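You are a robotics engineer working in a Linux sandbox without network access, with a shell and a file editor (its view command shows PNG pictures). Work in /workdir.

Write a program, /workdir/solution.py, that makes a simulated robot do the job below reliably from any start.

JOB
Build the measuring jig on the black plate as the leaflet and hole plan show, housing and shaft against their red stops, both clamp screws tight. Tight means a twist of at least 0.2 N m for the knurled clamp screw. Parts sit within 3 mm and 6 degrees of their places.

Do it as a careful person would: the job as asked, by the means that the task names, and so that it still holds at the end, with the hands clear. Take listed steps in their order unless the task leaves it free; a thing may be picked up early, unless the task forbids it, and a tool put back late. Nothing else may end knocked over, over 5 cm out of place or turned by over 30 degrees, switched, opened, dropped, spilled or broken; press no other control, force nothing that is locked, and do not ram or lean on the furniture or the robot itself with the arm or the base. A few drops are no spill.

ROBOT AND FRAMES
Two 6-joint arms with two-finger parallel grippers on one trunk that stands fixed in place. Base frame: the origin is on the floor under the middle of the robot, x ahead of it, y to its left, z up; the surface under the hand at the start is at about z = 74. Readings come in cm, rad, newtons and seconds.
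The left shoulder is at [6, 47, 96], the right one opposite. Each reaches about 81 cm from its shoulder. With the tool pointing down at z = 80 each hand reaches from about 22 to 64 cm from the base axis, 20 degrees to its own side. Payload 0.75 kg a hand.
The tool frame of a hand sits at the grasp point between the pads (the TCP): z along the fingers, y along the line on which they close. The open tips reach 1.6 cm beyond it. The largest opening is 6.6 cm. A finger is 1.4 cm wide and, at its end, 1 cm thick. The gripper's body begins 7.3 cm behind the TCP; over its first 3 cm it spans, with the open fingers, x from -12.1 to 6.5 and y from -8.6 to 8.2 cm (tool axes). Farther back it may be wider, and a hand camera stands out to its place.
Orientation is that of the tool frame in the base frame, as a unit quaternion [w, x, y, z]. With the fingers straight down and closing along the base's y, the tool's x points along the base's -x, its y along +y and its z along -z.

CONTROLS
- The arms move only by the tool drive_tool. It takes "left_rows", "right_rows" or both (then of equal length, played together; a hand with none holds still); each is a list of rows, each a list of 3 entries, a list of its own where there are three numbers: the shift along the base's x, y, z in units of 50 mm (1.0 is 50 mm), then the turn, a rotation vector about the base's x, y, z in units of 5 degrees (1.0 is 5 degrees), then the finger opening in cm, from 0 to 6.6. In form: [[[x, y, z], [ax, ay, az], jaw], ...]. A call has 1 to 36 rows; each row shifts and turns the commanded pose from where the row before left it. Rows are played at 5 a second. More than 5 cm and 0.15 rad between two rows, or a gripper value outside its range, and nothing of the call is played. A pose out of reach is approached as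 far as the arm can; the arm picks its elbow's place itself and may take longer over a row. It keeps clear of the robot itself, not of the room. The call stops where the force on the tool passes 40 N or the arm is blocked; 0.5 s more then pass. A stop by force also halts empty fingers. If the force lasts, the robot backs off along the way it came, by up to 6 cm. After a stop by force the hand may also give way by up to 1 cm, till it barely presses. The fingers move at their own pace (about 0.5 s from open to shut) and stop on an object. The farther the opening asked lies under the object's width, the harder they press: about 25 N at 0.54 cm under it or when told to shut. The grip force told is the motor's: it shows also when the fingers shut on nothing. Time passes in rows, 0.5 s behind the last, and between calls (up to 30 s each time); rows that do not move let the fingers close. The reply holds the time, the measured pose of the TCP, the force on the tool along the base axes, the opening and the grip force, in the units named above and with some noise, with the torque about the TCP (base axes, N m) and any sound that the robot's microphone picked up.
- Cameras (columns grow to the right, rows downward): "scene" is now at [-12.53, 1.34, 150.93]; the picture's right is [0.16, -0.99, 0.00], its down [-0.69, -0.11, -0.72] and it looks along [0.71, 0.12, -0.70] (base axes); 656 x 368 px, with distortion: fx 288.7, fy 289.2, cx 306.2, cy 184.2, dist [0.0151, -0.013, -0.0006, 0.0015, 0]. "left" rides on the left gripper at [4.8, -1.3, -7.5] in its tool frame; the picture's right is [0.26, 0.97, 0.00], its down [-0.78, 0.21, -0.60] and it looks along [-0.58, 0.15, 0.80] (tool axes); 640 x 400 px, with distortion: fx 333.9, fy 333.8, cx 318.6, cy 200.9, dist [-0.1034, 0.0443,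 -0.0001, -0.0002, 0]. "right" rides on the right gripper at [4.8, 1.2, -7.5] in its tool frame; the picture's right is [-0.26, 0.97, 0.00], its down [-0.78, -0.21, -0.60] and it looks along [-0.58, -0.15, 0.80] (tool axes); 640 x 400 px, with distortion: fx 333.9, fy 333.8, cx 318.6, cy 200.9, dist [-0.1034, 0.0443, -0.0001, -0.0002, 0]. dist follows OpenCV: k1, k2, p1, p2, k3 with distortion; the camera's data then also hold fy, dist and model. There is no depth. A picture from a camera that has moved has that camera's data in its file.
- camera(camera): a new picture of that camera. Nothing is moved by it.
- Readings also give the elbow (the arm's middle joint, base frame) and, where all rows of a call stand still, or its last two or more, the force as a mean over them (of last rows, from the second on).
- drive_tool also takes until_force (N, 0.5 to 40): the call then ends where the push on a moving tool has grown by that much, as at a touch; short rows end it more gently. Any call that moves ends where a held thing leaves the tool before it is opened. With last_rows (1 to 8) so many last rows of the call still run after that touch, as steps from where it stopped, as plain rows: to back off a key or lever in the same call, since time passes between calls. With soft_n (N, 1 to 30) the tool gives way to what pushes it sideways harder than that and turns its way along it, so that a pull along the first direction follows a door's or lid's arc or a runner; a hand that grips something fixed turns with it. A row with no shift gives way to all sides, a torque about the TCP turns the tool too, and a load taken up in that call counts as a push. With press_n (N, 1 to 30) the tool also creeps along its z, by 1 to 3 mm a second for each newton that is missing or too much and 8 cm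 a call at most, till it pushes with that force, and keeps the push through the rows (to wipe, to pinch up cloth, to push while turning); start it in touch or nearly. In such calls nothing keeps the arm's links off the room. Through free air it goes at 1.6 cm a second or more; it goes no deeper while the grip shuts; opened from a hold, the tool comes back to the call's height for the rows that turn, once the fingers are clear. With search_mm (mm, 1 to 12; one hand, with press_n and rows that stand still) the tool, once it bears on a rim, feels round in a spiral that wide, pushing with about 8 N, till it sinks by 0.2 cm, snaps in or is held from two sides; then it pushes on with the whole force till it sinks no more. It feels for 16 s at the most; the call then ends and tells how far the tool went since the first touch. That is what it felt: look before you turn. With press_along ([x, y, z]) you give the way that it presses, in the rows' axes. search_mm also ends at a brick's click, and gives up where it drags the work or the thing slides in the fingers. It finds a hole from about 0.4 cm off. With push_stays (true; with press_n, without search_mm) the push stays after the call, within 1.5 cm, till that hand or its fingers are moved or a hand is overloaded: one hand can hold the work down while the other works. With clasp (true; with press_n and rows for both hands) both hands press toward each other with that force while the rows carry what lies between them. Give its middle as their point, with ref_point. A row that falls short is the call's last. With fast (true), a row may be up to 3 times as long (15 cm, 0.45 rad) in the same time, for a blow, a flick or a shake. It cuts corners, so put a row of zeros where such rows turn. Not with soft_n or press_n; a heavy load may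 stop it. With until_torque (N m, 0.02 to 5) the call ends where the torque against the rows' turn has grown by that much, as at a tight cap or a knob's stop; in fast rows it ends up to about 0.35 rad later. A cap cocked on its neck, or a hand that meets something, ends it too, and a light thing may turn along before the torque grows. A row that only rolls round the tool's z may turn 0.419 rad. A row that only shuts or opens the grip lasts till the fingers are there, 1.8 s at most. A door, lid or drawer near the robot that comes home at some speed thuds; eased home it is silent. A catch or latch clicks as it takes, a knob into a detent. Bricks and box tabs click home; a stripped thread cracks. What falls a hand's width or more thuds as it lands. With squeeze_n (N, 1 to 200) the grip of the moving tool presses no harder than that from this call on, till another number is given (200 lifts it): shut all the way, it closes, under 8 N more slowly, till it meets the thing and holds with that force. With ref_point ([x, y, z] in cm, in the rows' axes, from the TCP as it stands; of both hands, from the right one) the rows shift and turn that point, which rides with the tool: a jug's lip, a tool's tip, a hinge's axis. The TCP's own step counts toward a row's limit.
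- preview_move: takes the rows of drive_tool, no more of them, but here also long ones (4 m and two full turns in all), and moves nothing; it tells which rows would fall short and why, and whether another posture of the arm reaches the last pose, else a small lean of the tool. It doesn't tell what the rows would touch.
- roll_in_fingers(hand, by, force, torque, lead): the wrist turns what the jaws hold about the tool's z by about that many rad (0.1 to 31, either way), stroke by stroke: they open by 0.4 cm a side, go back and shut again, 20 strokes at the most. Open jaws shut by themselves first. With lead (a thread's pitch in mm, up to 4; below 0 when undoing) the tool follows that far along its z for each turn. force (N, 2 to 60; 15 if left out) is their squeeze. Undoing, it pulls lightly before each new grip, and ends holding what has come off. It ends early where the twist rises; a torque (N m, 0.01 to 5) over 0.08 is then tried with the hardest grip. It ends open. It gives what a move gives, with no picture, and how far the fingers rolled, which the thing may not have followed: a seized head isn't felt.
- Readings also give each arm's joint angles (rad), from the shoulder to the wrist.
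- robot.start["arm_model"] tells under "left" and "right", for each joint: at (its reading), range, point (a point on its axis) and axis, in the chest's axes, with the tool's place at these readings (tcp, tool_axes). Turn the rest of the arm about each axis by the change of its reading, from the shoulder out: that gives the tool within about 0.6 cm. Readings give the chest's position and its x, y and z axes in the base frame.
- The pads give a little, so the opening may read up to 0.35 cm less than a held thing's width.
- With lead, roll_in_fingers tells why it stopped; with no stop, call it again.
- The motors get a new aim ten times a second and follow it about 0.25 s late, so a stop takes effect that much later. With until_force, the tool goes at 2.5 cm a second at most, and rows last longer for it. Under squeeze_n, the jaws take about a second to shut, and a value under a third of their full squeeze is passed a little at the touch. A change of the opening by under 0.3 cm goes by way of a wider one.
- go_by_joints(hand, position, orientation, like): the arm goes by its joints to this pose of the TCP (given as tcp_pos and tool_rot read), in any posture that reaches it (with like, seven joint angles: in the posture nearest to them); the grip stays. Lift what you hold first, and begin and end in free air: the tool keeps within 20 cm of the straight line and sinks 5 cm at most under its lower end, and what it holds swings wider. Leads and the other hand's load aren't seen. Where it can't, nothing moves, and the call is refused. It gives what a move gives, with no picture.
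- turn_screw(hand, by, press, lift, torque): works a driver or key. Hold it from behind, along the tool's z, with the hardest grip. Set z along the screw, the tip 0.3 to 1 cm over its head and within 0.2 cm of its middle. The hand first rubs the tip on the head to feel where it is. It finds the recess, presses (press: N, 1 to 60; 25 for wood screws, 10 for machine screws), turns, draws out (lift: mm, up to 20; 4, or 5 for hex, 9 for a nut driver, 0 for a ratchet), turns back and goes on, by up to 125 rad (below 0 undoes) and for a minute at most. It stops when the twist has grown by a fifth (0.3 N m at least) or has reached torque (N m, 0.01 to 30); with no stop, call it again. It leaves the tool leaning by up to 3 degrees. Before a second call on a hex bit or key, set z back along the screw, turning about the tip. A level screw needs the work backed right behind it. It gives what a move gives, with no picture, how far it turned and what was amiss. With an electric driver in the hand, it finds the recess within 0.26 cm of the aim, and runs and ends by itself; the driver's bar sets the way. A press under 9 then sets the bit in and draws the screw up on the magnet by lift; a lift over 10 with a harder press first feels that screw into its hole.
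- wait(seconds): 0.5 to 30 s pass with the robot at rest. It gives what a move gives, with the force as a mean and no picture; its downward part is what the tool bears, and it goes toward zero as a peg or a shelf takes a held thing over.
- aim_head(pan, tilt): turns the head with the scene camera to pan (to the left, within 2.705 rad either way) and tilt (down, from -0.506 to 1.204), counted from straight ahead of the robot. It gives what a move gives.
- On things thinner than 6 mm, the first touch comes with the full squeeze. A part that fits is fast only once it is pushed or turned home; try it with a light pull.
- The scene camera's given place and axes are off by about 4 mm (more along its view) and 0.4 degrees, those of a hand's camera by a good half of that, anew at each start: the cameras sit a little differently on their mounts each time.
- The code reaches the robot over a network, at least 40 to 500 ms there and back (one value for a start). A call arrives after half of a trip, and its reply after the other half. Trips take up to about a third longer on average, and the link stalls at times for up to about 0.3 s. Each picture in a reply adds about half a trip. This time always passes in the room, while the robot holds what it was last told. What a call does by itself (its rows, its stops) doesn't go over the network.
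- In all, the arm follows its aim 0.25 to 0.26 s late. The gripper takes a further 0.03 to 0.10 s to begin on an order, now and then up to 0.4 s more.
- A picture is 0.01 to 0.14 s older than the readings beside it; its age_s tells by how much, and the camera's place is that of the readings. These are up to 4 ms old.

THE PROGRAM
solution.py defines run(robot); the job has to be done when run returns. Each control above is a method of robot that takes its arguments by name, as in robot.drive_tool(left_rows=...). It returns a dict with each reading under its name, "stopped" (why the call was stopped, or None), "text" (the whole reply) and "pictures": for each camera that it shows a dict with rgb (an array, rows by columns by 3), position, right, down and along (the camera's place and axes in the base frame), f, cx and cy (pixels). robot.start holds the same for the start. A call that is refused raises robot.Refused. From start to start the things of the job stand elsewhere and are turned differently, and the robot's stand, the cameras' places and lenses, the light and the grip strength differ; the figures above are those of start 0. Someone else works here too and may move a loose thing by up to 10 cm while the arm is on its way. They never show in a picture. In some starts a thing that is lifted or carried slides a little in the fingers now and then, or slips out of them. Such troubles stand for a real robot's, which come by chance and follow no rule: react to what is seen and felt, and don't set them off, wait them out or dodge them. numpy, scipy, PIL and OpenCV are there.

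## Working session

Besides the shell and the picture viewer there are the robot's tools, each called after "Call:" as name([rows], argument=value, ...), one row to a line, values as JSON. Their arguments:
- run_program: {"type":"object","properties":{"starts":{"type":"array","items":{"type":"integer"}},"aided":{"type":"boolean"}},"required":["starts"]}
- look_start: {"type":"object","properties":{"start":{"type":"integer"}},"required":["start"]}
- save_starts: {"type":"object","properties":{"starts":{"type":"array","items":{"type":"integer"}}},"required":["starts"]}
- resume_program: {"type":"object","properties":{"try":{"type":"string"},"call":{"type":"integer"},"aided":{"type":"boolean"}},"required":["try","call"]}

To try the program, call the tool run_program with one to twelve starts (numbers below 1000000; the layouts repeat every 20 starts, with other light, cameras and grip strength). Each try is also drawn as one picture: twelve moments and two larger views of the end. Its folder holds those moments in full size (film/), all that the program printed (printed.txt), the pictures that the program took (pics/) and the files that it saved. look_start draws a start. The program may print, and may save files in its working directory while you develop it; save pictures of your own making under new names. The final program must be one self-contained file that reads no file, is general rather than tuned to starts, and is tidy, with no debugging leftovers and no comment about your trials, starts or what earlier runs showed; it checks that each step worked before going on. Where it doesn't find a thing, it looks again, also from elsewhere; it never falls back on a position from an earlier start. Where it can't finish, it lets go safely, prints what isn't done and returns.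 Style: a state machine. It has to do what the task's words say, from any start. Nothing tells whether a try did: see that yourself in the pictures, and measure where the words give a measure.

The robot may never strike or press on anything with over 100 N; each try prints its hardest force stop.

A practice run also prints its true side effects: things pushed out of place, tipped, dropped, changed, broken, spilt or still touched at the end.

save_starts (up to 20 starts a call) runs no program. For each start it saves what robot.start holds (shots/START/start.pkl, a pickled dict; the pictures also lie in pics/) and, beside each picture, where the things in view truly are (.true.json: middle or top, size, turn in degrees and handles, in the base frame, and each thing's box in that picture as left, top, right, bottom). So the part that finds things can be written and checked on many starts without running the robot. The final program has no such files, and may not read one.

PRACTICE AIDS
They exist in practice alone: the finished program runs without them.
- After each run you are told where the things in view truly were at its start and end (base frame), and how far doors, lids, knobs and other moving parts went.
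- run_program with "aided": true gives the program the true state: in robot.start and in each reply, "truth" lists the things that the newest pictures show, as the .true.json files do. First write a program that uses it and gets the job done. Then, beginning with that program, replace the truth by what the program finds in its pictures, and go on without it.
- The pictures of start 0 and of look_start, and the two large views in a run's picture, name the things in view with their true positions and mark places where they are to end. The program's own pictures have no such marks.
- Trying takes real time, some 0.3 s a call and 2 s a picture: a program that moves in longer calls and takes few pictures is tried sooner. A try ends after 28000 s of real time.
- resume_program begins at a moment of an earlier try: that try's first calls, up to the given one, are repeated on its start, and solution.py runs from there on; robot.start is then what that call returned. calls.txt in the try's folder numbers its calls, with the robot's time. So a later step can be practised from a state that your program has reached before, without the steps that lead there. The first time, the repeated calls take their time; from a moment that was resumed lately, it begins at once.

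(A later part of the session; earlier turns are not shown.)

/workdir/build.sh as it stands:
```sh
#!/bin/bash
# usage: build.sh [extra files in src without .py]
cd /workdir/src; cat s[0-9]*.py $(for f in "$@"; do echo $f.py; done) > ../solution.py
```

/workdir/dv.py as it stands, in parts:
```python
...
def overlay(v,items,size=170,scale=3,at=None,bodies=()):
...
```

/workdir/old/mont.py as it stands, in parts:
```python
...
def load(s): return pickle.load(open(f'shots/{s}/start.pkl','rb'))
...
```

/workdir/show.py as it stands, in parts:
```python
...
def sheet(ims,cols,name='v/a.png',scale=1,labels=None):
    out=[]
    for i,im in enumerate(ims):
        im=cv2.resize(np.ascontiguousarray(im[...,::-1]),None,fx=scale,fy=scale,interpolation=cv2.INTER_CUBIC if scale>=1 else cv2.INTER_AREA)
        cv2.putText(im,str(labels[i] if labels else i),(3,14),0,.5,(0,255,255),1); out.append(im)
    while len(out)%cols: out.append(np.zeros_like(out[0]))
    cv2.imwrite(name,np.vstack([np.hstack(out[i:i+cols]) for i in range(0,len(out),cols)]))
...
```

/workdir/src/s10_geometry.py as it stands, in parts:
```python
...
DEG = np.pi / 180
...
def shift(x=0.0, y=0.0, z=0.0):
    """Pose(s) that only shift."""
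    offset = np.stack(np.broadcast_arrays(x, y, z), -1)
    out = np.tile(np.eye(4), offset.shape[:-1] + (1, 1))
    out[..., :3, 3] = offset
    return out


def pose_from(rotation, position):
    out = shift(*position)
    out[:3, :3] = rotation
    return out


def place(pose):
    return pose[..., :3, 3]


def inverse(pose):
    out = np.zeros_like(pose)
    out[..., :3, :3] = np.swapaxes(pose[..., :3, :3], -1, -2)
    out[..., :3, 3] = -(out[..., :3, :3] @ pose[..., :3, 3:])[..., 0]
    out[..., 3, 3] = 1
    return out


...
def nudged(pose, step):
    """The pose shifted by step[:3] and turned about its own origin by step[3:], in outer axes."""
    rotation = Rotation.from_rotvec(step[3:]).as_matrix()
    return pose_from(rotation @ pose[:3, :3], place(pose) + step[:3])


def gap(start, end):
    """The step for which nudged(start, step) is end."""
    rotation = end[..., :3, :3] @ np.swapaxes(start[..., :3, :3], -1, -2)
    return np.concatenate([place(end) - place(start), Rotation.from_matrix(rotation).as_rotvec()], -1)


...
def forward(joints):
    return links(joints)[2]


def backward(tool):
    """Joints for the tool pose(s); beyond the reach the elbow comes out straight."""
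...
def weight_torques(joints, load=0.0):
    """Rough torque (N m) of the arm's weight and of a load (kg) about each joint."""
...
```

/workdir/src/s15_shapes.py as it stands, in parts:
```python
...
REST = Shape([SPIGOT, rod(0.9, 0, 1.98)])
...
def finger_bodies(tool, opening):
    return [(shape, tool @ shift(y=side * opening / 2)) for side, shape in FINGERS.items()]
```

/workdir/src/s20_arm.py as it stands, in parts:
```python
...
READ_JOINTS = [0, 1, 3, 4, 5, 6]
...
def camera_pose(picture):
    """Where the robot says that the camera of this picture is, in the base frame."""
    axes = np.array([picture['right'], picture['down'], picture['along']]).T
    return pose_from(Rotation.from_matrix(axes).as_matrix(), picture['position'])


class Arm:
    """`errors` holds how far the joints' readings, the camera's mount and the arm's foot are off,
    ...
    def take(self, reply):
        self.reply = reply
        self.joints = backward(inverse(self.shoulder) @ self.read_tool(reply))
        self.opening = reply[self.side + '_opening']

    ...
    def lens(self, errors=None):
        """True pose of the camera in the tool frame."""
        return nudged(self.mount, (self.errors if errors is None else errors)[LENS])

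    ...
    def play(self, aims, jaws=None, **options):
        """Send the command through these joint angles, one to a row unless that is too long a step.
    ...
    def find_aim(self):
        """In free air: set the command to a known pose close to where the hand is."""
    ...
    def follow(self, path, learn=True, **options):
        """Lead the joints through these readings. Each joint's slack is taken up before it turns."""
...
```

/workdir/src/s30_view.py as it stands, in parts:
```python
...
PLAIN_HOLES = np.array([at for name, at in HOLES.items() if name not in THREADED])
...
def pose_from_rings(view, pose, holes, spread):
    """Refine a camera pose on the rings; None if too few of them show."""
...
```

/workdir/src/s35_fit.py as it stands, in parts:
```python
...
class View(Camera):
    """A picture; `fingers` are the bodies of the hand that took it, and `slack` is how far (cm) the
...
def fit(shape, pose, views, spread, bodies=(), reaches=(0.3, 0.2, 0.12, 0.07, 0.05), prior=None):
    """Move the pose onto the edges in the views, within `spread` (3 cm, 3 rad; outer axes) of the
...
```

View /workdir/v/a.png

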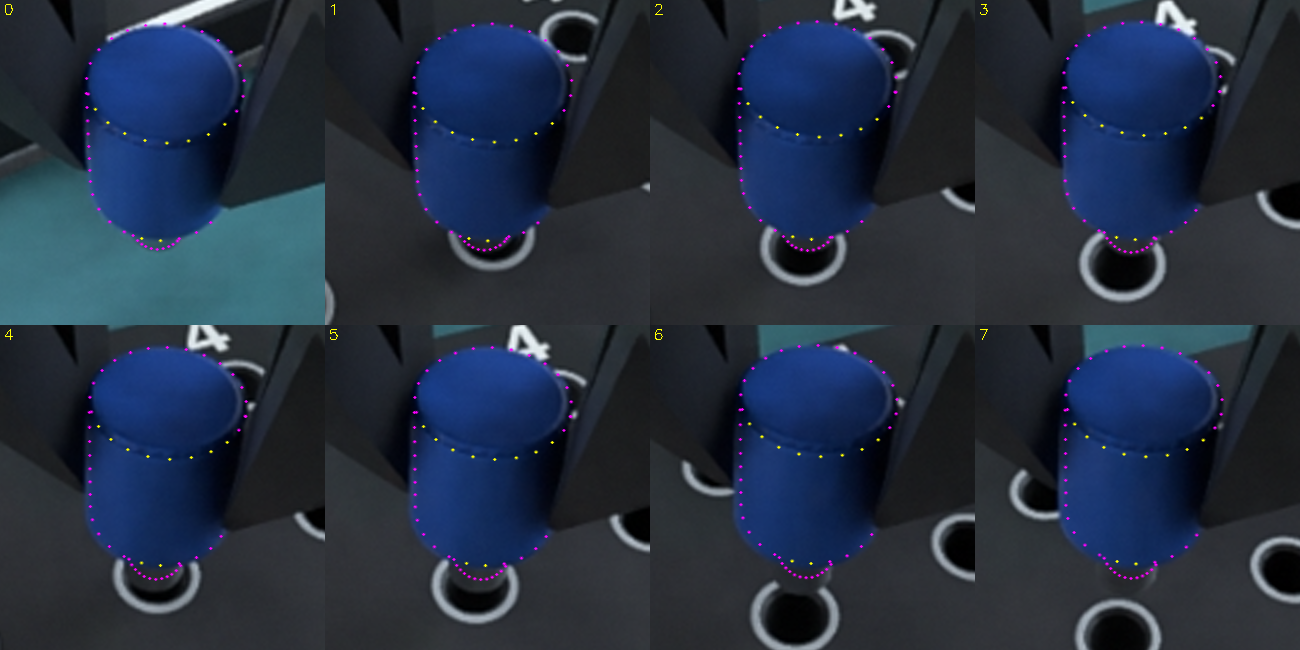

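```bash
cd /workdir && python3 - <<'E'
import json
for t in json.load(open('shots/6/pics/000_scene.true.json'))['things']:
    if 'heel' in t['name'] or 'stop' in t['name']: print(t)
E
cat > t.py <<'E'
from dv import *
L=pickle.load(open('runs/008_start0/log.pkl','rb'))
c=np.array([46,5,76]); ims=[]
for i,(n,kw,r) in enumerate(L):
    if n=='camera': last=r
    if n=='note' and kw[0]=='look': lk=kw
    if n=='note' and kw[0]=='inhand' and i in(51,82,122):
        p=last['pictures']['left']; lens=inverse(lk[4])@lk[3]
        w=View(p,lens,finger_bodies(np.eye(4),lk[5]),.005)
        H2,sc,ln=fit(REST,kw[1],[w],(.2,.05,.2,.02,.2,.02),reaches=(.4,.3,.2,.12,.07,.05))
        o=pose_from_rings(w,lk[3],PLAIN_HOLES,(.12,.004))
        t=[t for t in last['truth'] if 'rest' in t['name']][1]
        P=shift(*(t['centre']-c))@shift(z=-.4); Ht=lens@inverse(o[0])@P
        print(place(H2),place(Ht),p['f'],p['fy'],p['cx'],p['cy'])
        ims+=[overlay(w,[(REST,H2)],size=110,scale=5.5),overlay(w,[(REST,Ht)],size=110,scale=5.5)]
sheet(ims[2:],2,'v/a.png')
E
python3 t.py
```

```text
{'name': 'red stop pin', 'centre': [42.6, 30.0, 77.7], 'size': [1.2, 1.2, 5.6], 'yaw': -90.0, 'tilt': 0, 'foot_top_z': [74.9, 80.5], 'box': [219, 142, 226, 154]}
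{'name': 'red stop pin', 'centre': [48.2, 24.6, 77.7], 'size': [1.2, 1.2, 5.6], 'yaw': -82.0, 'tilt': 0, 'foot_top_z': [74.9, 80.5], 'box': [241, 128, 247, 140]}
{'name': 'red stop pin', 'centre': [53.8, 35.4, 77.7], 'size': [1.2, 1.2, 5.6], 'yaw': -74.0, 'tilt': 0, 'foot_top_z': [74.9, 80.5], 'box': [210, 113, 217, 126]}
{'name': 'red stop pin', 'centre': [59.4, 30.0, 77.7], 'size': [1.2, 1.2, 5.6], 'yaw': -66.0, 'tilt': 0, 'foot_top_z': [74.9, 80.5]}
{'name': 'green heel post', 'centre': [67.0, 33.5, 76.5], 'size': [1.6, 1.6, 5.0], 'yaw': 44.0, 'tilt': 0, 'foot_top_z': [74.0, 79.0]}
{'name': 'green heel post', 'centre': [57.0, 12.0, 77.3], 'size': [1.6, 1.6, 5.0], 'yaw': -119.0, 'tilt': 0, 'foot_top_z': [74.8, 79.8], 'box': [285, 112, 291, 123]}
[0.39 0.03 2.37] [ 0.57 -0.04  2.09] 333.9 333.8 318.6 200.9
[0.43 0.04 2.34] [ 0.57 -0.01  2.09] 333.9 333.8 318.6 200.9
[0.44 0.04 2.33] [ 0.55 -0.01  2.12] 333.9 333.8 318.6 200.9
```

View /workdir/v/a.png

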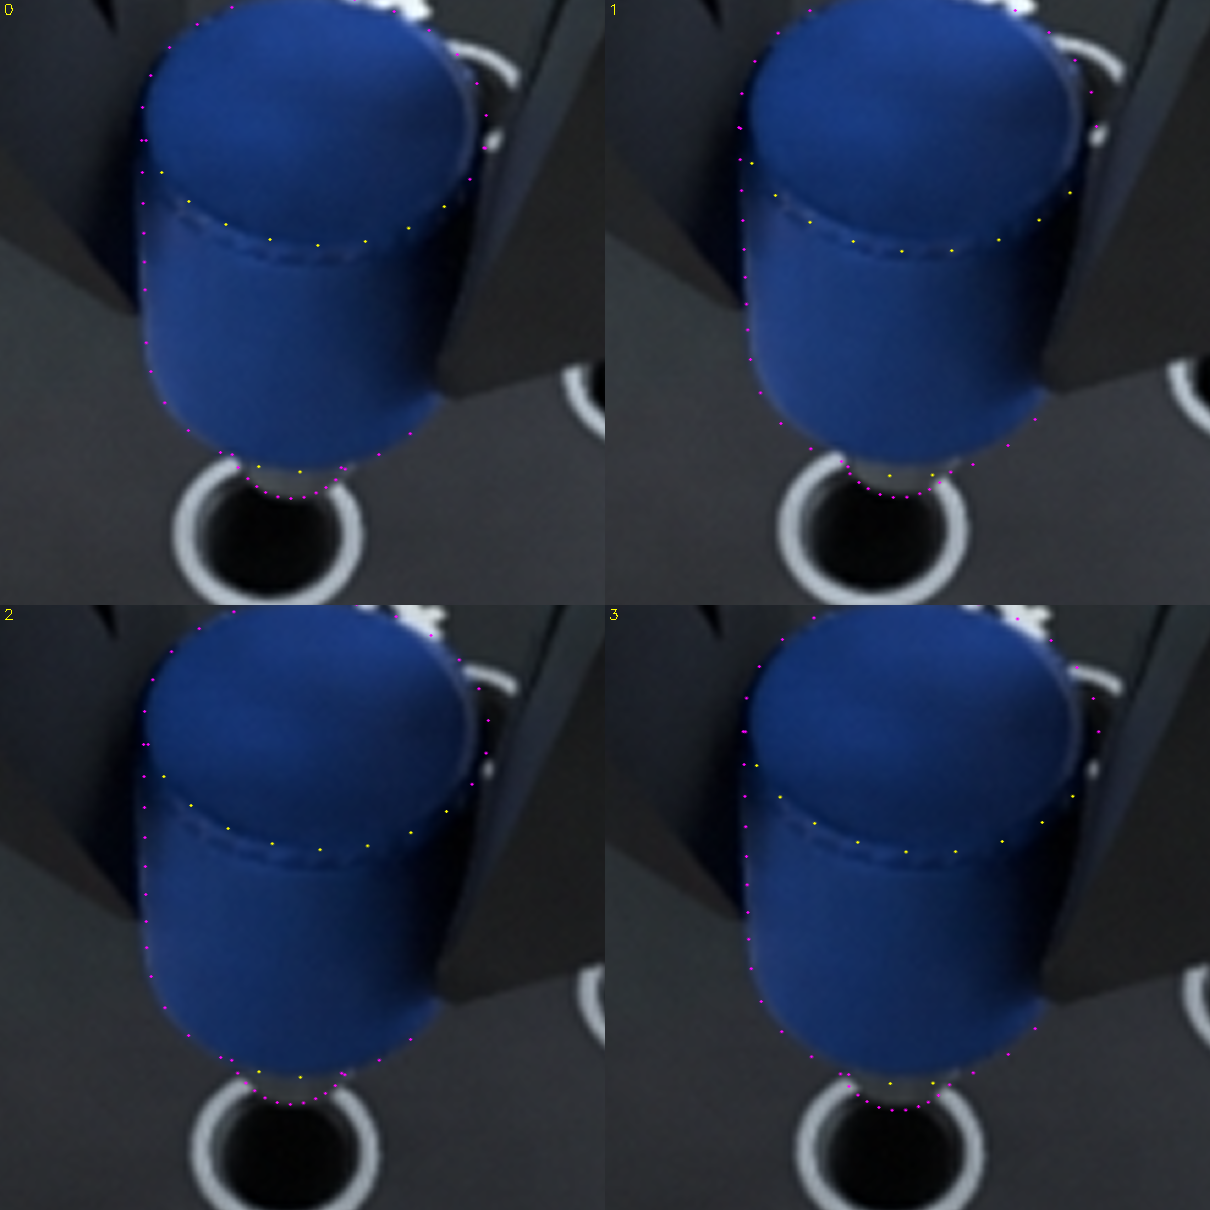

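```bash
cd /workdir
cat > t.py <<'E'
from dv import *
L=pickle.load(open('runs/007_start1/log.pkl','rb'))
ims=[]
for i,(n,kw,r) in enumerate(L):
    if n=='camera': last=r
    if n=='note' and kw[0]=='look' and kw[1]=='screw': ims.append(last['pictures']['right']['rgb'][::-1,::-1])
ims.append(cv2.resize(L[0][2]['pictures']['scene']['rgb'][100:300,170:490],(640,400),interpolation=cv2.INTER_CUBIC))
sheet(ims,2,'v/a.png')
E
python3 t.py
```

```text
(no output)
```

View /workdir/v/a.png

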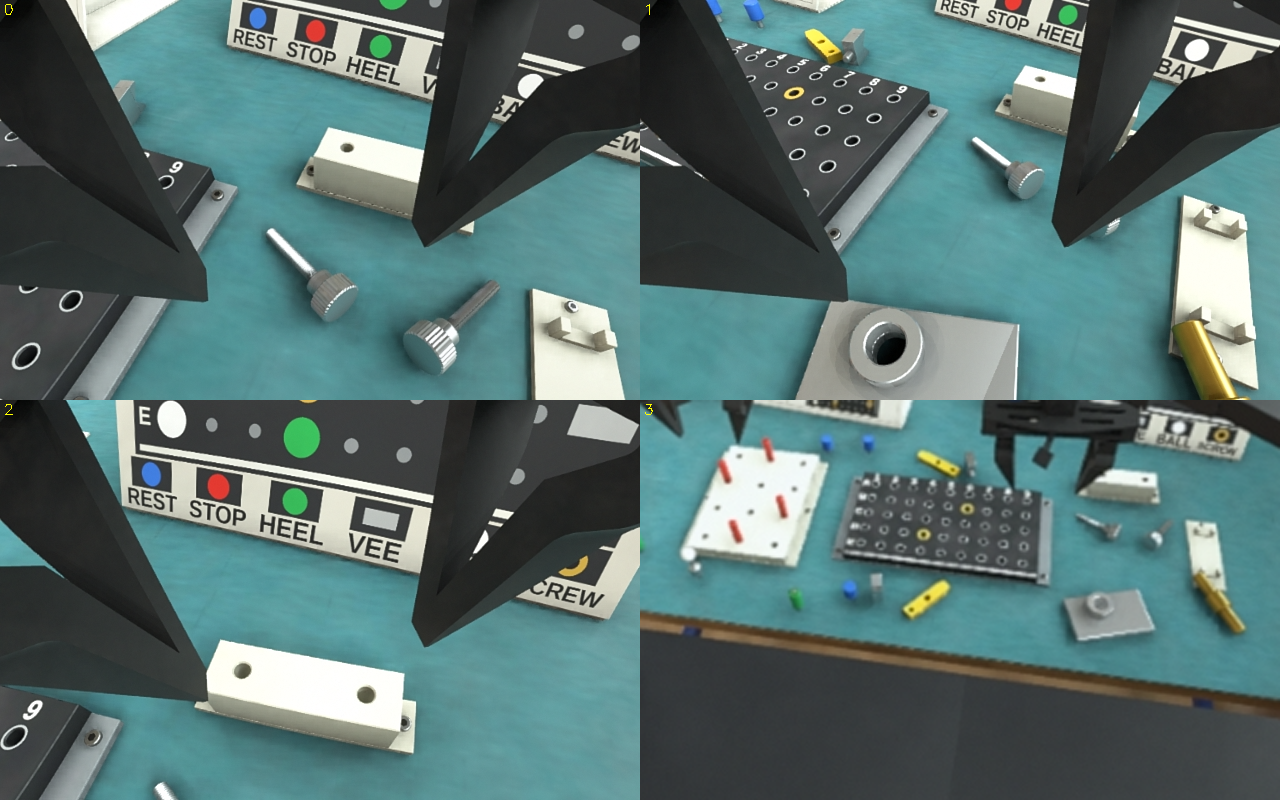

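```bash
cd /workdir && cat > t.py <<'E'
from dv import *
L=pickle.load(open('runs/008_start0/log.pkl','rb'))
class R: start=L[0][2]
a=Arm(R,'left'); cmd=None; D=[]
for i,(n,kw,r) in enumerate(L):
    if n=='go_by_joints' and kw['hand']=='left':
        w,x,y,z=kw['orientation']; cmd=pose_from(Rotation.from_quat([x,y,z,w]).as_matrix(),kw['position'])
    if n=='drive_tool' and 'left_rows' in kw:
        if 'press_n' in kw: cmd=None
        if cmd is None: continue
        for s,t,j in kw['left_rows']: cmd=nudged(cmd,np.r_[np.array(s)*5,np.array(t)*5*DEG])
        a.take(r); aim=backward(inverse(a.shoulder)@cmd)
        J=gap(forward(a.joints),forward(a.joints+1e-4*np.eye(6)))/1e-4*[.01,.01,.01,1,1,1]
        tau=J@np.r_[r['left_ft_force'],r['left_moment']]
        D.append(np.r_[i,(aim-a.joints)*1000,tau,a.joints,weight_torques(a.joints)])
D=np.array(D); ims=[]
for j in range(6):
    m=D[:,0]>55
    c=np.polyfit(D[m,1+j],D[m,7+j],1); print(j,c*[1000,1],np.std(D[m,7+j]-np.polyval(c,D[m,1+j])),np.corrcoef(D[m,1+j],D[m,7+j])[0,1])
for d in D[(D[:,0]>53)&(D[:,0]<112)]: print(int(d[0]),d[1:7].round(0),d[7:13])
print(D[30,13:])
E
python3 t.py
```

```text
0 [-47.31  -0.03] 0.3214554437952046 -0.32580721541875435
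1 [-74.93  -2.18] 1.5885420835177437 -0.7166332334100458
2 [-194.63   -0.97] 1.3658219719301856 -0.6930934645605066
3 [-5.38 -0.01] 0.0968304875052199 -0.16957094020852254
4 [-0.64 -0.1 ] 1.1056083827750702 -0.0027475336875504
5 [-1.55  0.  ] 0.026842840017222907 -0.20524838792781253
54 [ 1. -5. -9. -3.  5. -1.] [ 0.12 -1.45 -1.26  0.08 -0.33  0.03]
58 [ -1. -45.  -8.  -3.   5.   2.] [-0.34 -0.09 -3.15 -0.08 -2.23 -0.01]
59 [  2. -42. -11.  -1.   1.  -3.] [-0.15  1.62  0.84 -0.   -0.04  0.01]
60 [  2.  -3. -17.  -2.  -1.  -1.] [-0.27  0.59  2.84 -0.15  1.96 -0.05]
61 [ 2. -5. -6. -0.  1.  1.] [0.28 0.04 1.05 0.11 0.67 0.04]
62 [ 1. -3. -3. -0. -4.  0.] [-0.92 -2.45 -1.02 -0.22  0.23  0.03]
63 [-2. -8.  1. -6. -8.  2.] [ 0.68 -0.39  1.4   0.17  1.22 -0.03]
64 [ -2. -54.  -5.  -2.  -4.   2.] [-0.11  1.85  1.17 -0.02  0.15 -0.01]
65 [  2. -52.   6.   0.  -6.  -0.] [-0.25 -0.01 -2.92  0.03 -2.2   0.06]
69 [ 2. -7.  1. -0. -3. -5.] [ 0.25 -0.99 -1.06  0.05 -0.34 -0.  ]
70 [-2. -8. -1. -4. -5.  1.] [-0.02 -0.91 -0.37 -0.04  0.13 -0.02]
71 [  2. -46. -13.  -1.   4.  -2.] [-0.03  1.51 -0.28  0.02 -0.6  -0.01]
72 [-2. -9. -7.  6.  1. -9.] [-0.25  0.35  2.08 -0.04  1.42  0.01]
73 [ -4. -11.  -1.  -1.  -5.  -3.] [-0.11  0.5   1.81 -0.02  1.15 -0.03]
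74 [ -4. -11.  -2.  -1.  -1.  -4.] [-0.09 -1.25 -0.7   0.    0.04  0.03]
75 [ -4. -12.  -2.   2.   0.  -7.] [-0.24 -1.69 -1.99 -0.   -0.81  0.04]
76 [-2. -9.  7. -3. -9.  0.] [ 0.01 -7.35 -4.92 -0.04 -1.01 -0.01]
77 [  3.  -9.   5.  -8. -10.   5.] [-0.27 -1.91 -1.32  0.01 -0.23  0.05]
78 [ -1. -53.  -4.   4.  -3.  -8.] [-0.14  2.22  1.16 -0.02  0.03  0.02]
79 [ -2. -50.   5.  -3.  -4.  -1.] [ 0.04  0.56 -2.33  0.02 -1.97  0.02]
83 [  4. -48.   2.  -5.  -7.   6.] [ 0.27 -0.01 -2.74  0.07 -1.92 -0.  ]
84 [  3. -47.  -1.  -1.  -6.   1.] [-0.08  0.79 -0.96 -0.01 -0.92  0.03]
85 [  2. -47.  -0.  -2.  -8.   3.] [-0.28  0.28 -1.78 -0.04 -1.31  0.02]
86 [  2. -47.   1.  -2. -10.   3.] [ 0.23  0.3  -1.73  0.13 -1.28  0.03]
87 [  2. -47.   2.  -1.  -7.   2.] [ 0.12 -0.14 -2.79  0.06 -1.9  -0.  ]
88 [  2. -10.  -9.  -0.  -2.   2.] [-0.7   0.7   3.02 -0.17  1.89  0.01]
89 [  1. -48. -11.   4.  -1.  -6.] [-0.19  2.64  1.28 -0.09  0.03 -0.  ]
90 [ -3.  -9.  -6.   2. -11.  -7.] [-0.21  0.49  2.47 -0.1   1.78 -0.01]
91 [-3. -6.  3. -2. -5. -7.] [ 0.57 -1.59 -0.99  0.22 -0.15  0.02]
92 [ -3. -51.  -6.   4.   0.  -3.] [ 0.03  1.44 -0.41  0.05 -0.85  0.02]
93 [ -2. -47.  -9.   1.  -1.   1.] [ 0.18  2.13  1.48  0.01  0.27 -0.  ]
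97 [  2.  -9.   6.   0. -11.  -1.] [-0.63 -1.63 -1.18 -0.09 -0.24  0.02]
98 [-3. -9.  3.  2. -5. -2.] [ 0.43 -1.46 -1.11  0.07 -0.22 -0.03]
99 [ -1. -10.   3.  -3.  -5.   4.] [ 0.26 -1.09 -0.81 -0.   -0.09 -0.05]
100 [  3. -10.   3.  -2.  -6.  -1.] [-0.25 -0.67 -0.08 -0.08  0.28 -0.04]
101 [  2. -53.  -4.  -1.  -4.  -1.] [-0.51  2.66  1.57 -0.1   0.19 -0.01]
102 [ -3. -48.  -4.   2.   1.  -7.] [-0.04  1.35 -0.46  0.03 -0.89  0.02]
106 [ -3. -12.  -3.   1.  -7.  -5.] [ 0.37  0.09  1.93  0.06  1.52 -0.02]
107 [ -2. -51.  -1.  -4.  -6.   3.] [ 0.28  2.27  1.38  0.04  0.18 -0.02]
108 [  3. -12.   8.  -7. -11.   8.] [-0.05 -2.08 -0.61 -0.03  0.35  0.  ]
109 [ 2. -3.  6. -2. -9.  3.] [-0.   -6.38 -3.72  0.05 -0.47 -0.  ]
110 [  2. -50.  -8.  -4.   4.   2.] [-0.06  1.92 -0.18  0.05 -0.85  0.03]
111 [  3. -49.  -0.  -2.   1.   2.] [ 0.17  0.7  -1.16  0.08 -1.19 -0.02]
[-0.71  0.98  1.06  0.01  0.88 -0.02  0.    8.11  3.26 -0.01  0.17  0.  ]
```

```bash
cd /workdir && cat >> t.py <<'E'
print()
for d in D[(D[:,0]>112)]: print(int(d[0]),d[1:7].round(0),d[7:13].round(1),(d[13:19]*1000).round(0)[[1,2,4]], L[int(d[0])][2]['clock'],len(L[int(d[0])][1]['left_rows']))
print(L[109][2]['text'])
E
python3 t.py | sed -n '52,200p'
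```

```text
115 [  3.  -7. -11.  -4.  -0.   2.] [-0.1 -0.5  0.7 -0.1  0.8 -0. ] [ 962. 1094.  832.] 141.5 2
116 [  3.  -4. -10.  -4.   1.   2.] [-0.1 -0.8  1.7 -0.1  1.6 -0. ] [ 975. 1091.  817.] 143.5 7
117 [ 2.  5. -1. -1. -1. -2.] [-0.4 -4.6 -1.  -0.1  0.8 -0. ] [ 974. 1093.  809.] 145.4 6
118 [  1. -51.  -7.   1.  -4.  -4.] [-0.3  1.8  0.8 -0.  -0.1 -0. ] [ 960. 1086.  834.] 146.9 4
119 [ -4. -49.   3.   3.  -6.  -4.] [ 0.2  1.3 -0.5  0.  -0.9 -0. ] [ 951. 1095.  845.] 148.0 2
123 [ -3. -48.   2.   2.  -2.  -5.] [-0.1 -0.1 -2.7 -0.  -1.8  0. ] [ 951. 1117.  817.] 149.9 4
124 [  3. -46.  -3.  -5.   4.   3.] [-0.1  0.5 -1.9 -0.  -1.5  0. ] [ 949. 1121.  814.] 150.9 2
125 [ -3. -47.   2.  -2.  -9.  -0.] [ 0.5  1.  -0.5  0.2 -0.6  0. ] [ 949. 1117.  824.] 152.2 2
126 [ 3. -8.  3. -1. -4.  0.] [-0.5 -1.2 -1.  -0.1 -0.3  0. ] [ 952. 1116.  820.] 153.3 2
127 [ 1. -5.  1.  5. -2. -5.] [-0.5 -3.1 -2.6 -0.1 -0.8  0. ] [ 961. 1120.  803.] 155.2 6
128 [-2. -5.  1. -4.  2.  4.] [-0.1 -2.1 -2.2 -0.1 -0.8 -0. ] [ 971. 1122.  788.] 157.2 6
129 [ -1. -49. -11.  -4.  -2.   5.] [ 0.2  2.4  1.3  0.   0.1 -0. ] [ 953. 1122.  807.] 158.7 4
130 [  3. -42. -26.  -6.  13.   0.] [-0.2  2.5  1.5 -0.1  0.2 -0. ] [ 946. 1119.  817.] 159.8 2
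134 [  2.  -2. -22.  -6.   5.   6.] [-0.3 -0.   1.9 -0.1  1.4 -0. ] [ 949. 1113.  819.] 161.3 2
135 [ -4.  -3. -19.   0.   5.  -0.] [0.1 0.2 1.7 0.1 1.2 0.1] [ 956. 1107.  820.] 162.4 2
136 [ -4. -11.  -8.   1.  -2.   2.] [ 0.7  0.7  2.9  0.1  1.8 -0. ] [ 964. 1096.  831.] 163.5 2
137 [ -4. -11.  -7.   2.   2.  -2.] [ 0.3 -0.4  0.3  0.1  0.4  0. ] [ 964. 1095.  835.] 164.5 2
138 [ -3.  -3.  11.  -3. -11.  -0.] [ 0.1 -5.3 -3.1  0.  -0.4 -0. ] [ 969. 1102.  815.] 166.4 6
139 [-2.  7.  7. -7. -5.  2.] [-0.  -8.3 -4.8  0.1 -0.7 -0. ] [ 968. 1107.  798.] 168.3 6
140 [ -2. -54.   0.  -4. -10.   3.] [-0.1  2.7  0.8  0.  -0.4  0. ] [ 961. 1083.  831.] 169.8 4
141 [ -0. -46.  -5.  -9.   3.   5.] [ 0.3 -0.3 -3.2  0.1 -2.1 -0. ] [ 944. 1114.  824.] 171.3 4
145 [-2. -9. -1. -5. -8.  0.] [ 0.6 -0.8  0.4  0.2  0.6  0. ] [ 959. 1113.  817.] 172.8 2
146 [ -2. -52.  -0.   1.  -5.  -2.] [-0.3  0.8 -1.  -0.  -1.   0. ] [ 957. 1115.  813.] 173.8 2
147 [ -2. -48.  -0.  -1.  -2.   1.] [-0.5  0.3 -2.6 -0.1 -1.9  0. ] [ 950. 1115.  810.] 174.9 2
148 [-1. -7. -5. -3.  4.  3.] [ 0.2 -0.4  0.3  0.   0.2  0. ] [ 952. 1121.  806.] 176.0 2
149 [ -1. -10.  -4.  -2.  -6.   3.] [ 0.1 -0.4  0.8  0.1  0.8  0. ] [ 955. 1120.  806.] 177.1 2
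150 [  2. -50.  -1.  -4.  -7.   1.] [-0.2  2.1  1.1  0.   0.1  0.1] [ 954. 1104.  820.] 178.1 2
151 [  2. -48.   2.  -3.  -4.  -1.] [-0.4  0.  -2.8 -0.1 -1.9  0. ] [ 951. 1114.  811.] 179.2 2
152 [-0. -4. -0. -2. -4. -1.] [ 0.6 -2.5 -0.8  0.2  0.3  0. ] [ 962. 1120.  796.] 181.3 7
153 [-5.  3. -1. -2. -5. -1.] [ 0.2 -5.4 -2.1  0.1  0.4  0. ] [ 965. 1120.  787.] 183.2 6
154 [ -1. -51. -11.  -4.   5.  -0.] [ 0.4  2.   0.6  0.1 -0.3  0. ] [ 950. 1123.  801.] 184.6 4
155 [  3. -50.  -8.   1.   0.  -1.] [0.6 2.7 1.8 0.2 0.3 0. ] [ 946. 1113.  820.] 185.7 2
159 [ 3. -5. -4.  1. -1.  2.] [-0.3 -1.9 -1.3 -0.1 -0.2 -0.1] [ 952. 1119.  795.] 187.2 2
160 [  3. -12.  -4.   2.  -6.   2.] [-0.8  0.6  2.9 -0.3  1.8 -0.1] [ 958. 1119.  796.] 188.3 2
161 [  2. -52.  -6.  -1.  -2.   3.] [-0.3  2.7  1.5 -0.1  0.2 -0. ] [ 956. 1112.  802.] 189.3 2
162 [  0. -50.  -2.  -8.  -5.  10.] [ 0.2  2.9  2.2 -0.   0.6 -0. ] [ 955. 1108.  804.] 190.4 2
163 [  5. -51.   7. -10. -11.  10.] [-0.2  0.  -2.8 -0.1 -1.9 -0. ] [ 956. 1104.  806.] 191.5 2
164 [  2. -50.   6.  -0. -10.  -0.] [ 0.   0.5 -2.5  0.  -1.9  0. ] [ 953. 1113.  802.] 192.6 2
165 [-1.  1. -4. -2. -3. -0.] [-0.3 -3.4 -0.2 -0.1  0.9 -0. ] [ 962. 1126.  778.] 194.7 7
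166 [ -1.   8. -11.  -4. -12.   1.] [ 0.5 -3.9  1.8  0.2  2.7  0. ] [ 964. 1123.  777.] 196.5 6
167 [ -1. -49. -10.  -4.   1.   0.] [ 0.3  2.   0.9  0.1 -0.1  0. ] [ 944. 1122.  797.] 198.0 4
168 [ -2. -50.   3.  -2.   0.  -2.] [ 0.5  0.8 -1.7  0.1 -1.6 -0. ] [ 940. 1134.  798.] 199.1 2
172 [ 2. -7. -0. -1.  2.  2.] [-0.4 -1.8 -1.4 -0.1 -0.3 -0. ] [ 948. 1136.  781.] 200.6 2
173 [  1. -50.  -5.   1.  -6.  -2.] [ 0.   2.6  1.8 -0.   0.4 -0. ] [ 947. 1128.  797.] 201.6 2
174 [-2. -4.  3. -1. -4. -1.] [-0.1 -4.5 -2.8 -0.1 -0.4 -0. ] [ 956. 1133.  774.] 203.7 7
175 [-1.  4.  3. -5. -6.  1.] [-0.2 -6.1 -3.1 -0.  -0.1 -0. ] [ 957. 1134.  766.] 205.6 6
176 [ -0. -50. -10.  -2.  -1.   3.] [-0.1  3.2  2.1  0.   0.4  0. ] [ 939. 1134.  786.] 207.1 4
177 [-1. -7. -9. -0. -3.  0.] [-0.1  0.6  1.9  0.1  1.1  0.1] [ 939. 1131.  800.] 208.1 2
181 [ -1.  -4. -16.   0.   1.   4.] [-0.1  0.3  2.1 -0.   1.5  0. ] [ 952. 1122.  793.] 209.6 2
182 [ -0.  -6. -13.   0.  -6.   3.] [-0.1  0.5  2.6 -0.1  1.7  0. ] [ 954. 1121.  793.] 210.7 2
183 [  0.  -7. -11.  -1.  -4.   3.] [-0.5 -0.4  0.9 -0.2  0.9 -0. ] [ 955. 1119.  789.] 211.8 2
187 [ 0. -5. -5.  4.  7. -6.] [-0.5 -1.3 -0.9 -0.1 -0.3  0. ] [ 940. 1126.  789.] 221.9 4
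191 [ 3. -5. -7. -4.  2.  7.] [-0.2 -1.5 -0.7 -0.1  0.  -0. ] [ 943. 1146.  777.] 223.8 4
192 [  1.  -6. -15.   3.   4.  -3.] [-0.3  0.5  2.4 -0.   1.4  0. ] [ 944. 1140.  781.] 224.8 2
196 [ -0. -50.   3.  -4.  -6.   5.] [ 0.2  0.4 -2.6  0.  -1.8 -0. ] [ 926. 1130.  795.] 242.2 5
200 [ 0. -6. -5. -2.  3.  1.] [ 0.3 -1.3 -1.   0.1 -0.2  0. ] [ 942. 1147.  772.] 244.1 4
201 [  2. -46. -13.  -2.  -0.  -2.] [ 0.6  1.8  0.4  0.2 -0.2  0. ] [ 934. 1141.  781.] 245.2 2
202 [  3.  -7. -13.  -6.  -1.   4.] [0.3 0.3 2.4 0.1 1.6 0. ] [ 943. 1141.  778.] 246.2 2
203 [ 1.  6. -4. -6. -9.  5.] [ 0.3 -4.3 -1.1  0.1  0.7  0. ] [ 951. 1146.  760.] 248.5 8
204 [ 0. -7. -2.  2. -5. -2.] [ 0.3 -1.8 -1.3  0.1 -0.3  0. ] [ 964. 1144.  756.] 250.2 4
205 [  1. -47.  -0.   0.  -1.  -0.] [-0.   0.4 -2.7  0.  -2.2  0. ] [ 868. 1179.  816.] 252.3 7
208 [ -0. -49.  -9.   2.  -2.  -2.] [-0.8  2.5  1.5 -0.2  0.1  0. ] [ 787. 1106.  968.] 254.4 6
209 [  4. -22.  -1.   2.   4.   0.] [-0.3 -0.2 -2.5 -0.2 -1.7  0. ] [-128. 2085. 1132.] 258.1 15
clock: 137.4
left_tcp_pos: [49.12, 9.94, 79.58]
left_tool_rot: [0.123, 0.338, 0.932, -0.043]
left_ft_force: [1.1, -1.0, 11.5]
left_moment: [0.31, 0.27, 0.02]
left_opening: 1.66
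left_grip_force: 25.4
left_joint angles: [0.712, 0.778, 0.0, 1.288, -0.009, 0.813, 0.021]
left_elbow: [25.21, 30.7, 113.4]
right_tcp_pos: [29.95, -42.03, 95.26]
right_tool_rot: [0.004, -0.001, 1.0, 0.003]
right_ft_force: [-0.8, -0.8, 0.0]
right_moment: [0.03, -0.04, 0.0]
right_opening: 6.6
right_grip_force: 0.1
right_joint angles: [0.201, -0.312, 0.0, 2.264, 0.003, 1.182, 0.197]
right_elbow: [2.54, -47.7, 126.79]
left joints allow a turn about the tool's z of: [2.967, -2.967]
chest position: [-0.02, 0.01, 95.97]
chest axes: [[1.0, 0.0, 0.0003], [0.0, 1.0, 0.0], [-0.0003, 0.0, 1.0]]
head pan, tilt: [0.162, 0.771]
```

```bash
cd /workdir && cat > src/x9.py <<'E'
def exp(robot):
    a=Arm(robot,'left'); a.find_aim()
    q=np.array([-.7,.95,1.0,0,.8,0]); a.follow(np.linspace(a.joints,q-[0,.2,0,0,0,0],12)[1:]); a.follow(np.linspace(a.joints,q-[0,.1,0,0,0,0],5)[1:])
    def exact():
        p=robot.camera(camera='left')['pictures']['left']; return backward(inverse(a.shoulder)@camera_pose(p)@inverse(a.mount))
    for refresh in (0,1):
        for j,steps in ((4,[2]*8+[-2]*8),(0,[1]*7+[-1]*7),(1,[1.5]*6)):
            out=[]
            for s in steps:
                aim=a.aim+np.eye(6)[j]*s/1000; q0=a.joints
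                a.play([aim-[0,.02,0,0,0,0],aim,aim] if refresh else [aim,aim]); out.append((a.joints-q0)*1000)
            out=np.array(out); print(refresh,j,out[:,j].round(1),'others',np.abs(out).max(0).round(1),(a.aim-a.joints).round(3)*1000)
E
./build.sh dev_log x_common x9
```

```text
(no output)
```

Call:
run_program(starts=[0], aided=true)

```text
start 0: the program ran to its end; ended at 91 s after 75 calls; force stops 0; side effects: none; picture: runs/009_start0/film.png
truly, at the start (base frame, cm): blue rest post middle [29.5, 18.0, 75.6], turned -150.0 degrees; blue rest post middle [34.1, 18.3, 75.6], turned 170.0 degrees; blue rest post middle [32.1, 22.2, 75.6], turned 133.0 degrees; red stop pin middle [37.6, 35.0, 77.7], turned -90.0 degrees; red stop pin middle [43.2, 29.6, 77.7], turned -82.0 degrees; red stop pin middle [48.8, 40.4, 77.7], turned -74.0 degrees; red stop pin middle [54.4, 35.0, 77.7], turned -66.0 degrees; green heel post middle [34.0, 3.1, 76.5], turned -118.0 degrees; green heel post middle [40.2, 22.7, 76.5], turned 110.0 degrees; steel vee block middle [55.0, 50.3, 76.1], turned 138.0 degrees; steel vee block middle [62.9, 25.6, 76.1], turned -178.0 degrees; white reference ball middle [31.1, 12.5, 77.3], turned -119.0 degrees; aluminium bearing housing middle [40.8, -23.1, 75.4], turned -153.0 degrees; brass shaft middle [49.9, -38.1, 75.2], turned -57.0 degrees; yellow clamp strap middle [33.0, -35.6, 74.5], turned -77.0 degrees; yellow clamp strap middle [52.5, -14.1, 74.5], turned 19.0 degrees
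truly, at the end (base frame, cm): blue rest post middle [29.5, 18.0, 75.6], turned -150.0 degrees; blue rest post middle [34.1, 18.3, 75.6], turned 170.0 degrees; blue rest post middle [32.1, 22.2, 75.6], turned 133.0 degrees; red stop pin middle [37.6, 35.0, 77.7], turned -90.0 degrees; red stop pin middle [43.2, 29.6, 77.7], turned -82.0 degrees; red stop pin middle [48.8, 40.4, 77.7], turned -74.0 degrees; red stop pin middle [54.4, 35.0, 77.7], turned -66.0 degrees; green heel post middle [34.0, 3.1, 76.5], turned -118.0 degrees; green heel post middle [40.2, 22.7, 76.5], turned 110.0 degrees; steel vee block middle [55.0, 50.3, 76.1], turned 138.0 degrees; steel vee block middle [62.9, 25.6, 76.1], turned -178.0 degrees; white reference ball middle [31.1, 12.5, 77.3], turned -119.0 degrees; aluminium bearing housing middle [40.8, -23.1, 75.4], turned -153.0 degrees; brass shaft middle [49.9, -38.1, 75.2], turned -57.0 degrees; yellow clamp strap middle [33.0, -35.6, 74.5], turned -77.0 degrees; yellow clamp strap middle [52.5, -14.1, 74.5], turned 19.0 degrees
0 4 [ -1.1   6.8  -0.4  -1.   11.7   0.9  -0.5  -1.2   4.8  -0.3  -0.5  -6.1   0.2  -0.5 -11.   -0.8] others [ 2.3  4.3  5.3 10.2 11.7  6.4] [  0. -15.  -5.  -1.  -2.   5.]
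0 0 [ 1.2  0.9 -0.1  1.1  1.6  3.1  0.3  0.2  0.1 -0.9 -1.2 -1.2 -2.5 -0.1] others [3.1 1.1 2.2 4.5 4.1 7.7] [ -2. -17.  -5.  -4.  -2.   4.]
0 1 [ 0.4 -0.2  0.   0.4 -0.1 -0.2] others [0.6 0.4 1.9 6.4 0.7 4. ] [-2. -9. -9.  3. -0. -0.]
1 4 [  4.5  -5.4   7.2  -0.6   2.   -9.6  18.3  -1.7  -0.1  -3.1   0.1  -2.5  -2.4 -12.5  -2.4   4.2] others [ 1.7  1.1 10.6  8.9 18.3 11.2] [ -0. -11. -18.  -3.   4.   4.]
1 0 [-0.2  0.7  3.6  0.3  1.   0.3  0.9 -0.1  0.1 -1.1  0.1 -0.3  0.1 -4.5] others [ 4.5  1.4  3.8  6.1  8.1 10.4] [ -1. -12. -16.  -5.   1.   6.]
1 1 [-0.6  0.7  0.2 -0.2  1.   1. ] others [ 1.   1.   1.5 10.   8.  11.4] [ -1.  -5. -16.   2.   1.  -0.]
```

```bash
cd /workdir && cat > t.py <<'E'
from dv import *
L=pickle.load(open('runs/009_start0/log.pkl','rb'))
np.set_printoptions(precision=1)
R=[r for n,kw,r in L if n=='drive_tool']
Q=np.array([r['left_joint angles'] for r in R])*1000; P=np.array([r['left_tcp_pos'] for r in R])*10; W=np.array([r['left_tool_rot'] for r in R])*1000
for k in list(range(2,18))+list(range(38,50)): print(k,Q[k]-Q[k-1],P[k]-P[k-1],W[k]-W[k-1])
Q=np.array([r['right_joint angles'] for r in R])*1000; P=np.array([r['right_tcp_pos'] for r in R])*10; W=np.array([r['right_tool_rot'] for r in R])*1000
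np.set_printoptions(precision=2)
print(Q.std(0),P.std(0),W.std(0))
E
python3 t.py
```

```text
2 [ 0.  0.  0.  2.  0. -2.  0.] [-0.1 -0.1 -0.4] [0. 0. 0. 0.]
3 [ 2.  5.  0.  0. -9.  5.  6.] [-1.1  1.  -3.3] [-4.  1.  1.  5.]
4 [ 0.  0.  0.  0. -2.  0.  1.] [-0.2 -0.3 -0.1] [ 0. -1.  0.  0.]
5 [0. 0. 0. 0. 0. 2. 0.] [-0.1  0.  -0.3] [0. 0. 0. 0.]
6 [ 0.  0.  0.  0.  6. 11.  0.] [-2.2  0.8 -1.2] [-6.  0.  1.  1.]
7 [0. 0. 0. 0. 0. 0. 0.] [ 0.1 -0.2  0.1] [0. 0. 0. 0.]
8 [0. 0. 0. 0. 0. 0. 0.] [ 0.   0.  -0.2] [0. 0. 0. 0.]
9 [0. 2. 0. 0. 0. 0. 0.] [-0.1  0.1 -0.3] [0. 0. 0. 0.]
10 [0. 0. 0. 0. 0. 0. 0.] [ 0.3 -0.2 -0.1] [-1.  0.  1.  0.]
11 [0. 0. 0. 2. 0. 0. 0.] [ 0.   0.  -0.1] [0. 0. 0. 0.]
12 [ 0.  0.  0. -2.  0.  0.  0.] [ 0.1 -0.1  0.1] [ 0.  0.  0. -1.]
13 [ 0.  0.  0.  0. -2. -4.  2.] [0.4 0.  0.1] [ 2.  0. -1.  0.]
14 [1. 0. 0. 0. 0. 0. 0.] [-0.1  0.  -0.3] [0. 0. 0. 1.]
15 [0. 0. 0. 0. 0. 0. 0.] [-0.1  0.  -0.1] [0. 0. 0. 0.]
16 [  0.   0.   0.   2.   2. -10.   0.] [ 0.9 -1.5  0.3] [ 4. -1.  0. -3.]
17 [0. 1. 0. 0. 1. 0. 0.] [-0.2 -0.1 -0.2] [0. 0. 0. 0.]
38 [ 0.  0.  0. -2. -3.  5.  1.] [-0.1  0.7 -0.1] [-1.  0.  1.  2.]
39 [ 1.  2.  0.  4.  7. -5. -7.] [-1.2 -1.5 -1. ] [ 0.  3. -2. -2.]
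40 [ 0.  0.  0. -2.  1.  7.  0.] [-1.   0.7 -0.3] [-3.  0.  1.  1.]
41 [ 0.  0.  0.  0. -5. -2.  0.] [0.9 0.2 0.1] [ 1.  1. -1.  1.]
42 [ 0.  0.  0.  2.  5.  4. -1.] [-0.9  0.3 -0.9] [-2. -1.  1.  0.]
43 [  0.   0.   0.  12.  -1. -11.   0.] [-1.1  0.6 -3.7] [-1.  1.  0.  0.]
44 [-1.  0.  0. -7.  0. 18.  0.] [-0.8  1.1  1.2] [-5.  0.  1.  2.]
45 [ 1.  0.  0. -2. -9. -2. 12.] [1.1 0.7 0.5] [ 2. -3.  1.  2.]
46 [ 0.  0.  0.  0.  4. -2. -7.] [-0.1 -0.5  0.2] [ 0.  2. -1. -1.]
47 [ 0.  0.  0.  0.  0. -3.  0.] [ 0.4 -0.5 -0.1] [ 1. -1.  0. -1.]
48 [0. 0. 0. 0. 0. 2. 0.] [0.  0.1 0.1] [0. 0. 0. 0.]
49 [ 0.  0.  0. -3.  1. -6.  0.] [ 1.  -1.3  1.4] [ 3.  0.  0. -1.]
[0.   0.59 0.   0.   0.   0.   0.  ] [0.   0.04 0.1 ] [0. 0. 0. 0.]
```

```bash
cd /workdir && cat > t.py <<'E'
from dv import *
np.set_printoptions(precision=4)
for run,side in(('008_start0','left'),('007_start1','right')):
    L=pickle.load(open('runs/%s/log.pkl'%run,'rb'))
    class R: start=L[0][2]
    a=Arm(R,side); A=[];B=[]
    for n,kw,r in L:
        if n=='drive_tool' and side+'_rows' in kw: a.take(r); A.append(a.joints); B.append(np.array(r[side+'_joint angles'])[READ_JOINTS])
        if n=='go_by_joints': print(kw,r['clock'])
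    A=np.array(A);B=np.array(B)
    for j in range(6):
        c=np.polyfit(B[:,j],A[:,j],1); print(side,j,c,np.std(A[:,j]-np.polyval(c,B[:,j])))
print(L[0][2]['arm_model']['left'])
E
python3 t.py; head -5 runs/008_start0/calls.txt; grep go_by -B1 runs/008_start0/calls.txt
```

```text
{'hand': 'left', 'position': [44.716238553439496, 32.725556546041105, 101.20659964187342], 'orientation': [np.float64(0.019098396717128197), np.float64(-0.0003946483674136326), np.float64(0.9997723398122017), np.float64(-0.009506000312268103)], 'like': [0.349, 0.195, 0.0, 1.545, 0.003, 1.414, 0.347]} 0.9
{'hand': 'right', 'position': [34.738956113144496, -7.504766456697858, 104.71956996594253], 'orientation': [np.float64(0.01577383295951705), np.float64(-7.913263229311584e-05), np.float64(0.9997172385627263), np.float64(0.01779389930029256)], 'like': [0.944, 0.485, 0.0, 1.007, 0.0, 1.663, 0.944]} 4.3
{'hand': 'left', 'position': [49.89854215935679, 9.24635019036009, 84.2430215656392], 'orientation': [np.float64(0.16856507640647442), np.float64(0.33773681733528915), np.float64(0.9240344442912948), np.float64(-0.06066302824280119)], 'like': [0.71, 0.738, 0.0, 1.332, -0.012, 0.784, 0.016]} 220.4
{'hand': 'left', 'position': [50.649873676096945, 10.017381408923967, 84.55098422650426], 'orientation': [np.float64(0.15797155968965548), np.float64(0.3376903448898748), np.float64(0.92614440038007), np.float64(-0.05715563788477736)], 'like': [0.691, 0.757, 0.0, 1.295, 0.002, 0.829, -0.005]} 240.5
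left 0 [-0.9977 -0.0018] 0.0007430780553209777
left 1 [1.0002 0.1953] 0.0008130107274662451
left 2 [ 1.0002 -0.196 ] 0.0013689953575923553
left 3 [-0.9929  0.0004] 0.0012571341250866939
left 4 [ 0.9998 -0.0004] 0.0015321665528149138
left 5 [-1.0001 -0.0012] 0.0015701149237338575
{'hand': 'left', 'position': [34.06153885574905, 30.80151219844224, 104.01287084485344], 'orientation': [np.float64(0.016956608191970226), np.float64(0.0006120654759141599), np.float64(0.9997967125815849), np.float64(-0.010891846745761718)], 'like': [0.52, -0.108, 0.0, 1.81, 0.0, 1.45, 0.518]} 0.8
{'hand': 'right', 'position': [34.96340123185615, -6.405793376420114, 101.86747284334399], 'orientation': [np.float64(0.015757991215018884), np.float64(-0.00017601399960276163), np.float64(0.9997092752113796), np.float64(0.018248829778298715)], 'like': [0.955, 0.518, 0.0, 1.049, 0.0, 1.588, 0.953]} 3.9
right 0 [ 1.0006 -0.    ] 0.000803919214698252
right 1 [0.9999 0.196 ] 0.0008113520967488079
right 2 [ 0.9998 -0.1956] 0.0014201559307973218
right 3 [ 0.9963 -0.0004] 0.000644497105421638
right 4 [0.9979 0.0024] 0.0015537342797283275
right 5 [1.0001 0.0013] 0.0006536670326576228
{'at': [0.52011, -0.10891, 0.0, 1.80991, 0.0007, 1.45019, 0.51836], 'range': [[-3.05433, 3.05433], [-1.81514, 1.22173], [0.0, 0.0], [0.03491, 3.10669], [-3.05433, 3.05433], [-1.8326, 2.19911], [-3.05433, 3.05433]], 'point': [[6.0, 47.0, -4.8], [6.0, 47.0, 0.0], [6.0, 47.0, 0.0], [8.31, 45.68, 30.47], [25.51, 35.83, 27.87], [34.12, 30.9, 26.58], [34.03, 30.94, 16.1]], 'axis': [[0.0, 0.0, -1.0], [0.4969, 0.8678, 0.0], [0.0, 0.0, 0.0], [0.4969, 0.8678, 0.0], [-0.8605, 0.4927, 0.1298], [0.4968, 0.8679, -0.0008], [0.0086, -0.004, 1.0]], 'slides': [False, False, False, False, False, False, False], 'tcp': [33.95, 30.98, 6.6], 'tool_axes':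 [[-1.0, 0.0007, 0.0078], [0.0008, 1.0, 0.004], [-0.0078, 0.004, -1.0]]}
1 0.9 s go_by_joints
2 3.4 s drive_tool
3 4.3 s go_by_joints
4 8.0 s drive_tool
5 11.3 s drive_tool
1 0.9 s go_by_joints
2 3.4 s drive_tool
3 4.3 s go_by_joints
--
148 219.5 s drive_tool
149 220.4 s go_by_joints
--
155 239.6 s drive_tool
156 240.5 s go_by_joints
```

```bash
cd /workdir && cat > src/x9.py <<'E'
def exp(robot):
    a=Arm(robot,'left'); a.find_aim()
    q=np.array([-.7,.95,1.0,0,.8,0]); a.follow(np.linspace(a.joints,q-[0,.2,0,0,0,0],12)[1:]); a.follow(np.linspace(a.joints,q-[0,.1,0,0,0,0],5)[1:])
    def jump(aim):
        tool=a.shoulder@forward(aim); x,y,z,w=Rotation.from_matrix(tool[:3,:3]).as_quat()
        like=[-aim[0],aim[1]-.1955,0.,aim[2]+.1958,-aim[3],aim[4],-aim[5]]
        a.take(robot.go_by_joints(hand='left',position=place(tool).tolist(),orientation=[w,x,y,z],like=like)); a.aim=aim
    def rd(): return np.array(a.reply['left_joint angles'])[READ_JOINTS]*[-1,1,1,-1,1,-1]
    np.set_printoptions(precision=0)
    for j,steps in ((4,[0]*3+[2]*8+[-2]*8),(0,[1]*7+[-1]*7),(2,[3]*6+[-3]*6),(1,[2]*6+[-6]*9)):
        out=[]; t=a.reply['clock']
        for s in steps:
            q0=rd(); jump(a.aim+np.eye(6)[j]*s/1000); out.append((rd()-q0)*1000)
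        out=np.array(out); print(j,out[:,j],'others',np.abs(out).max(0),(a.aim-a.joints).round(3)*1000,(a.reply['clock']-t)/len(steps))
    print(a.reply['text'][-300:])
E
./build.sh dev_log x_common x9
```

```text
(no output)
```

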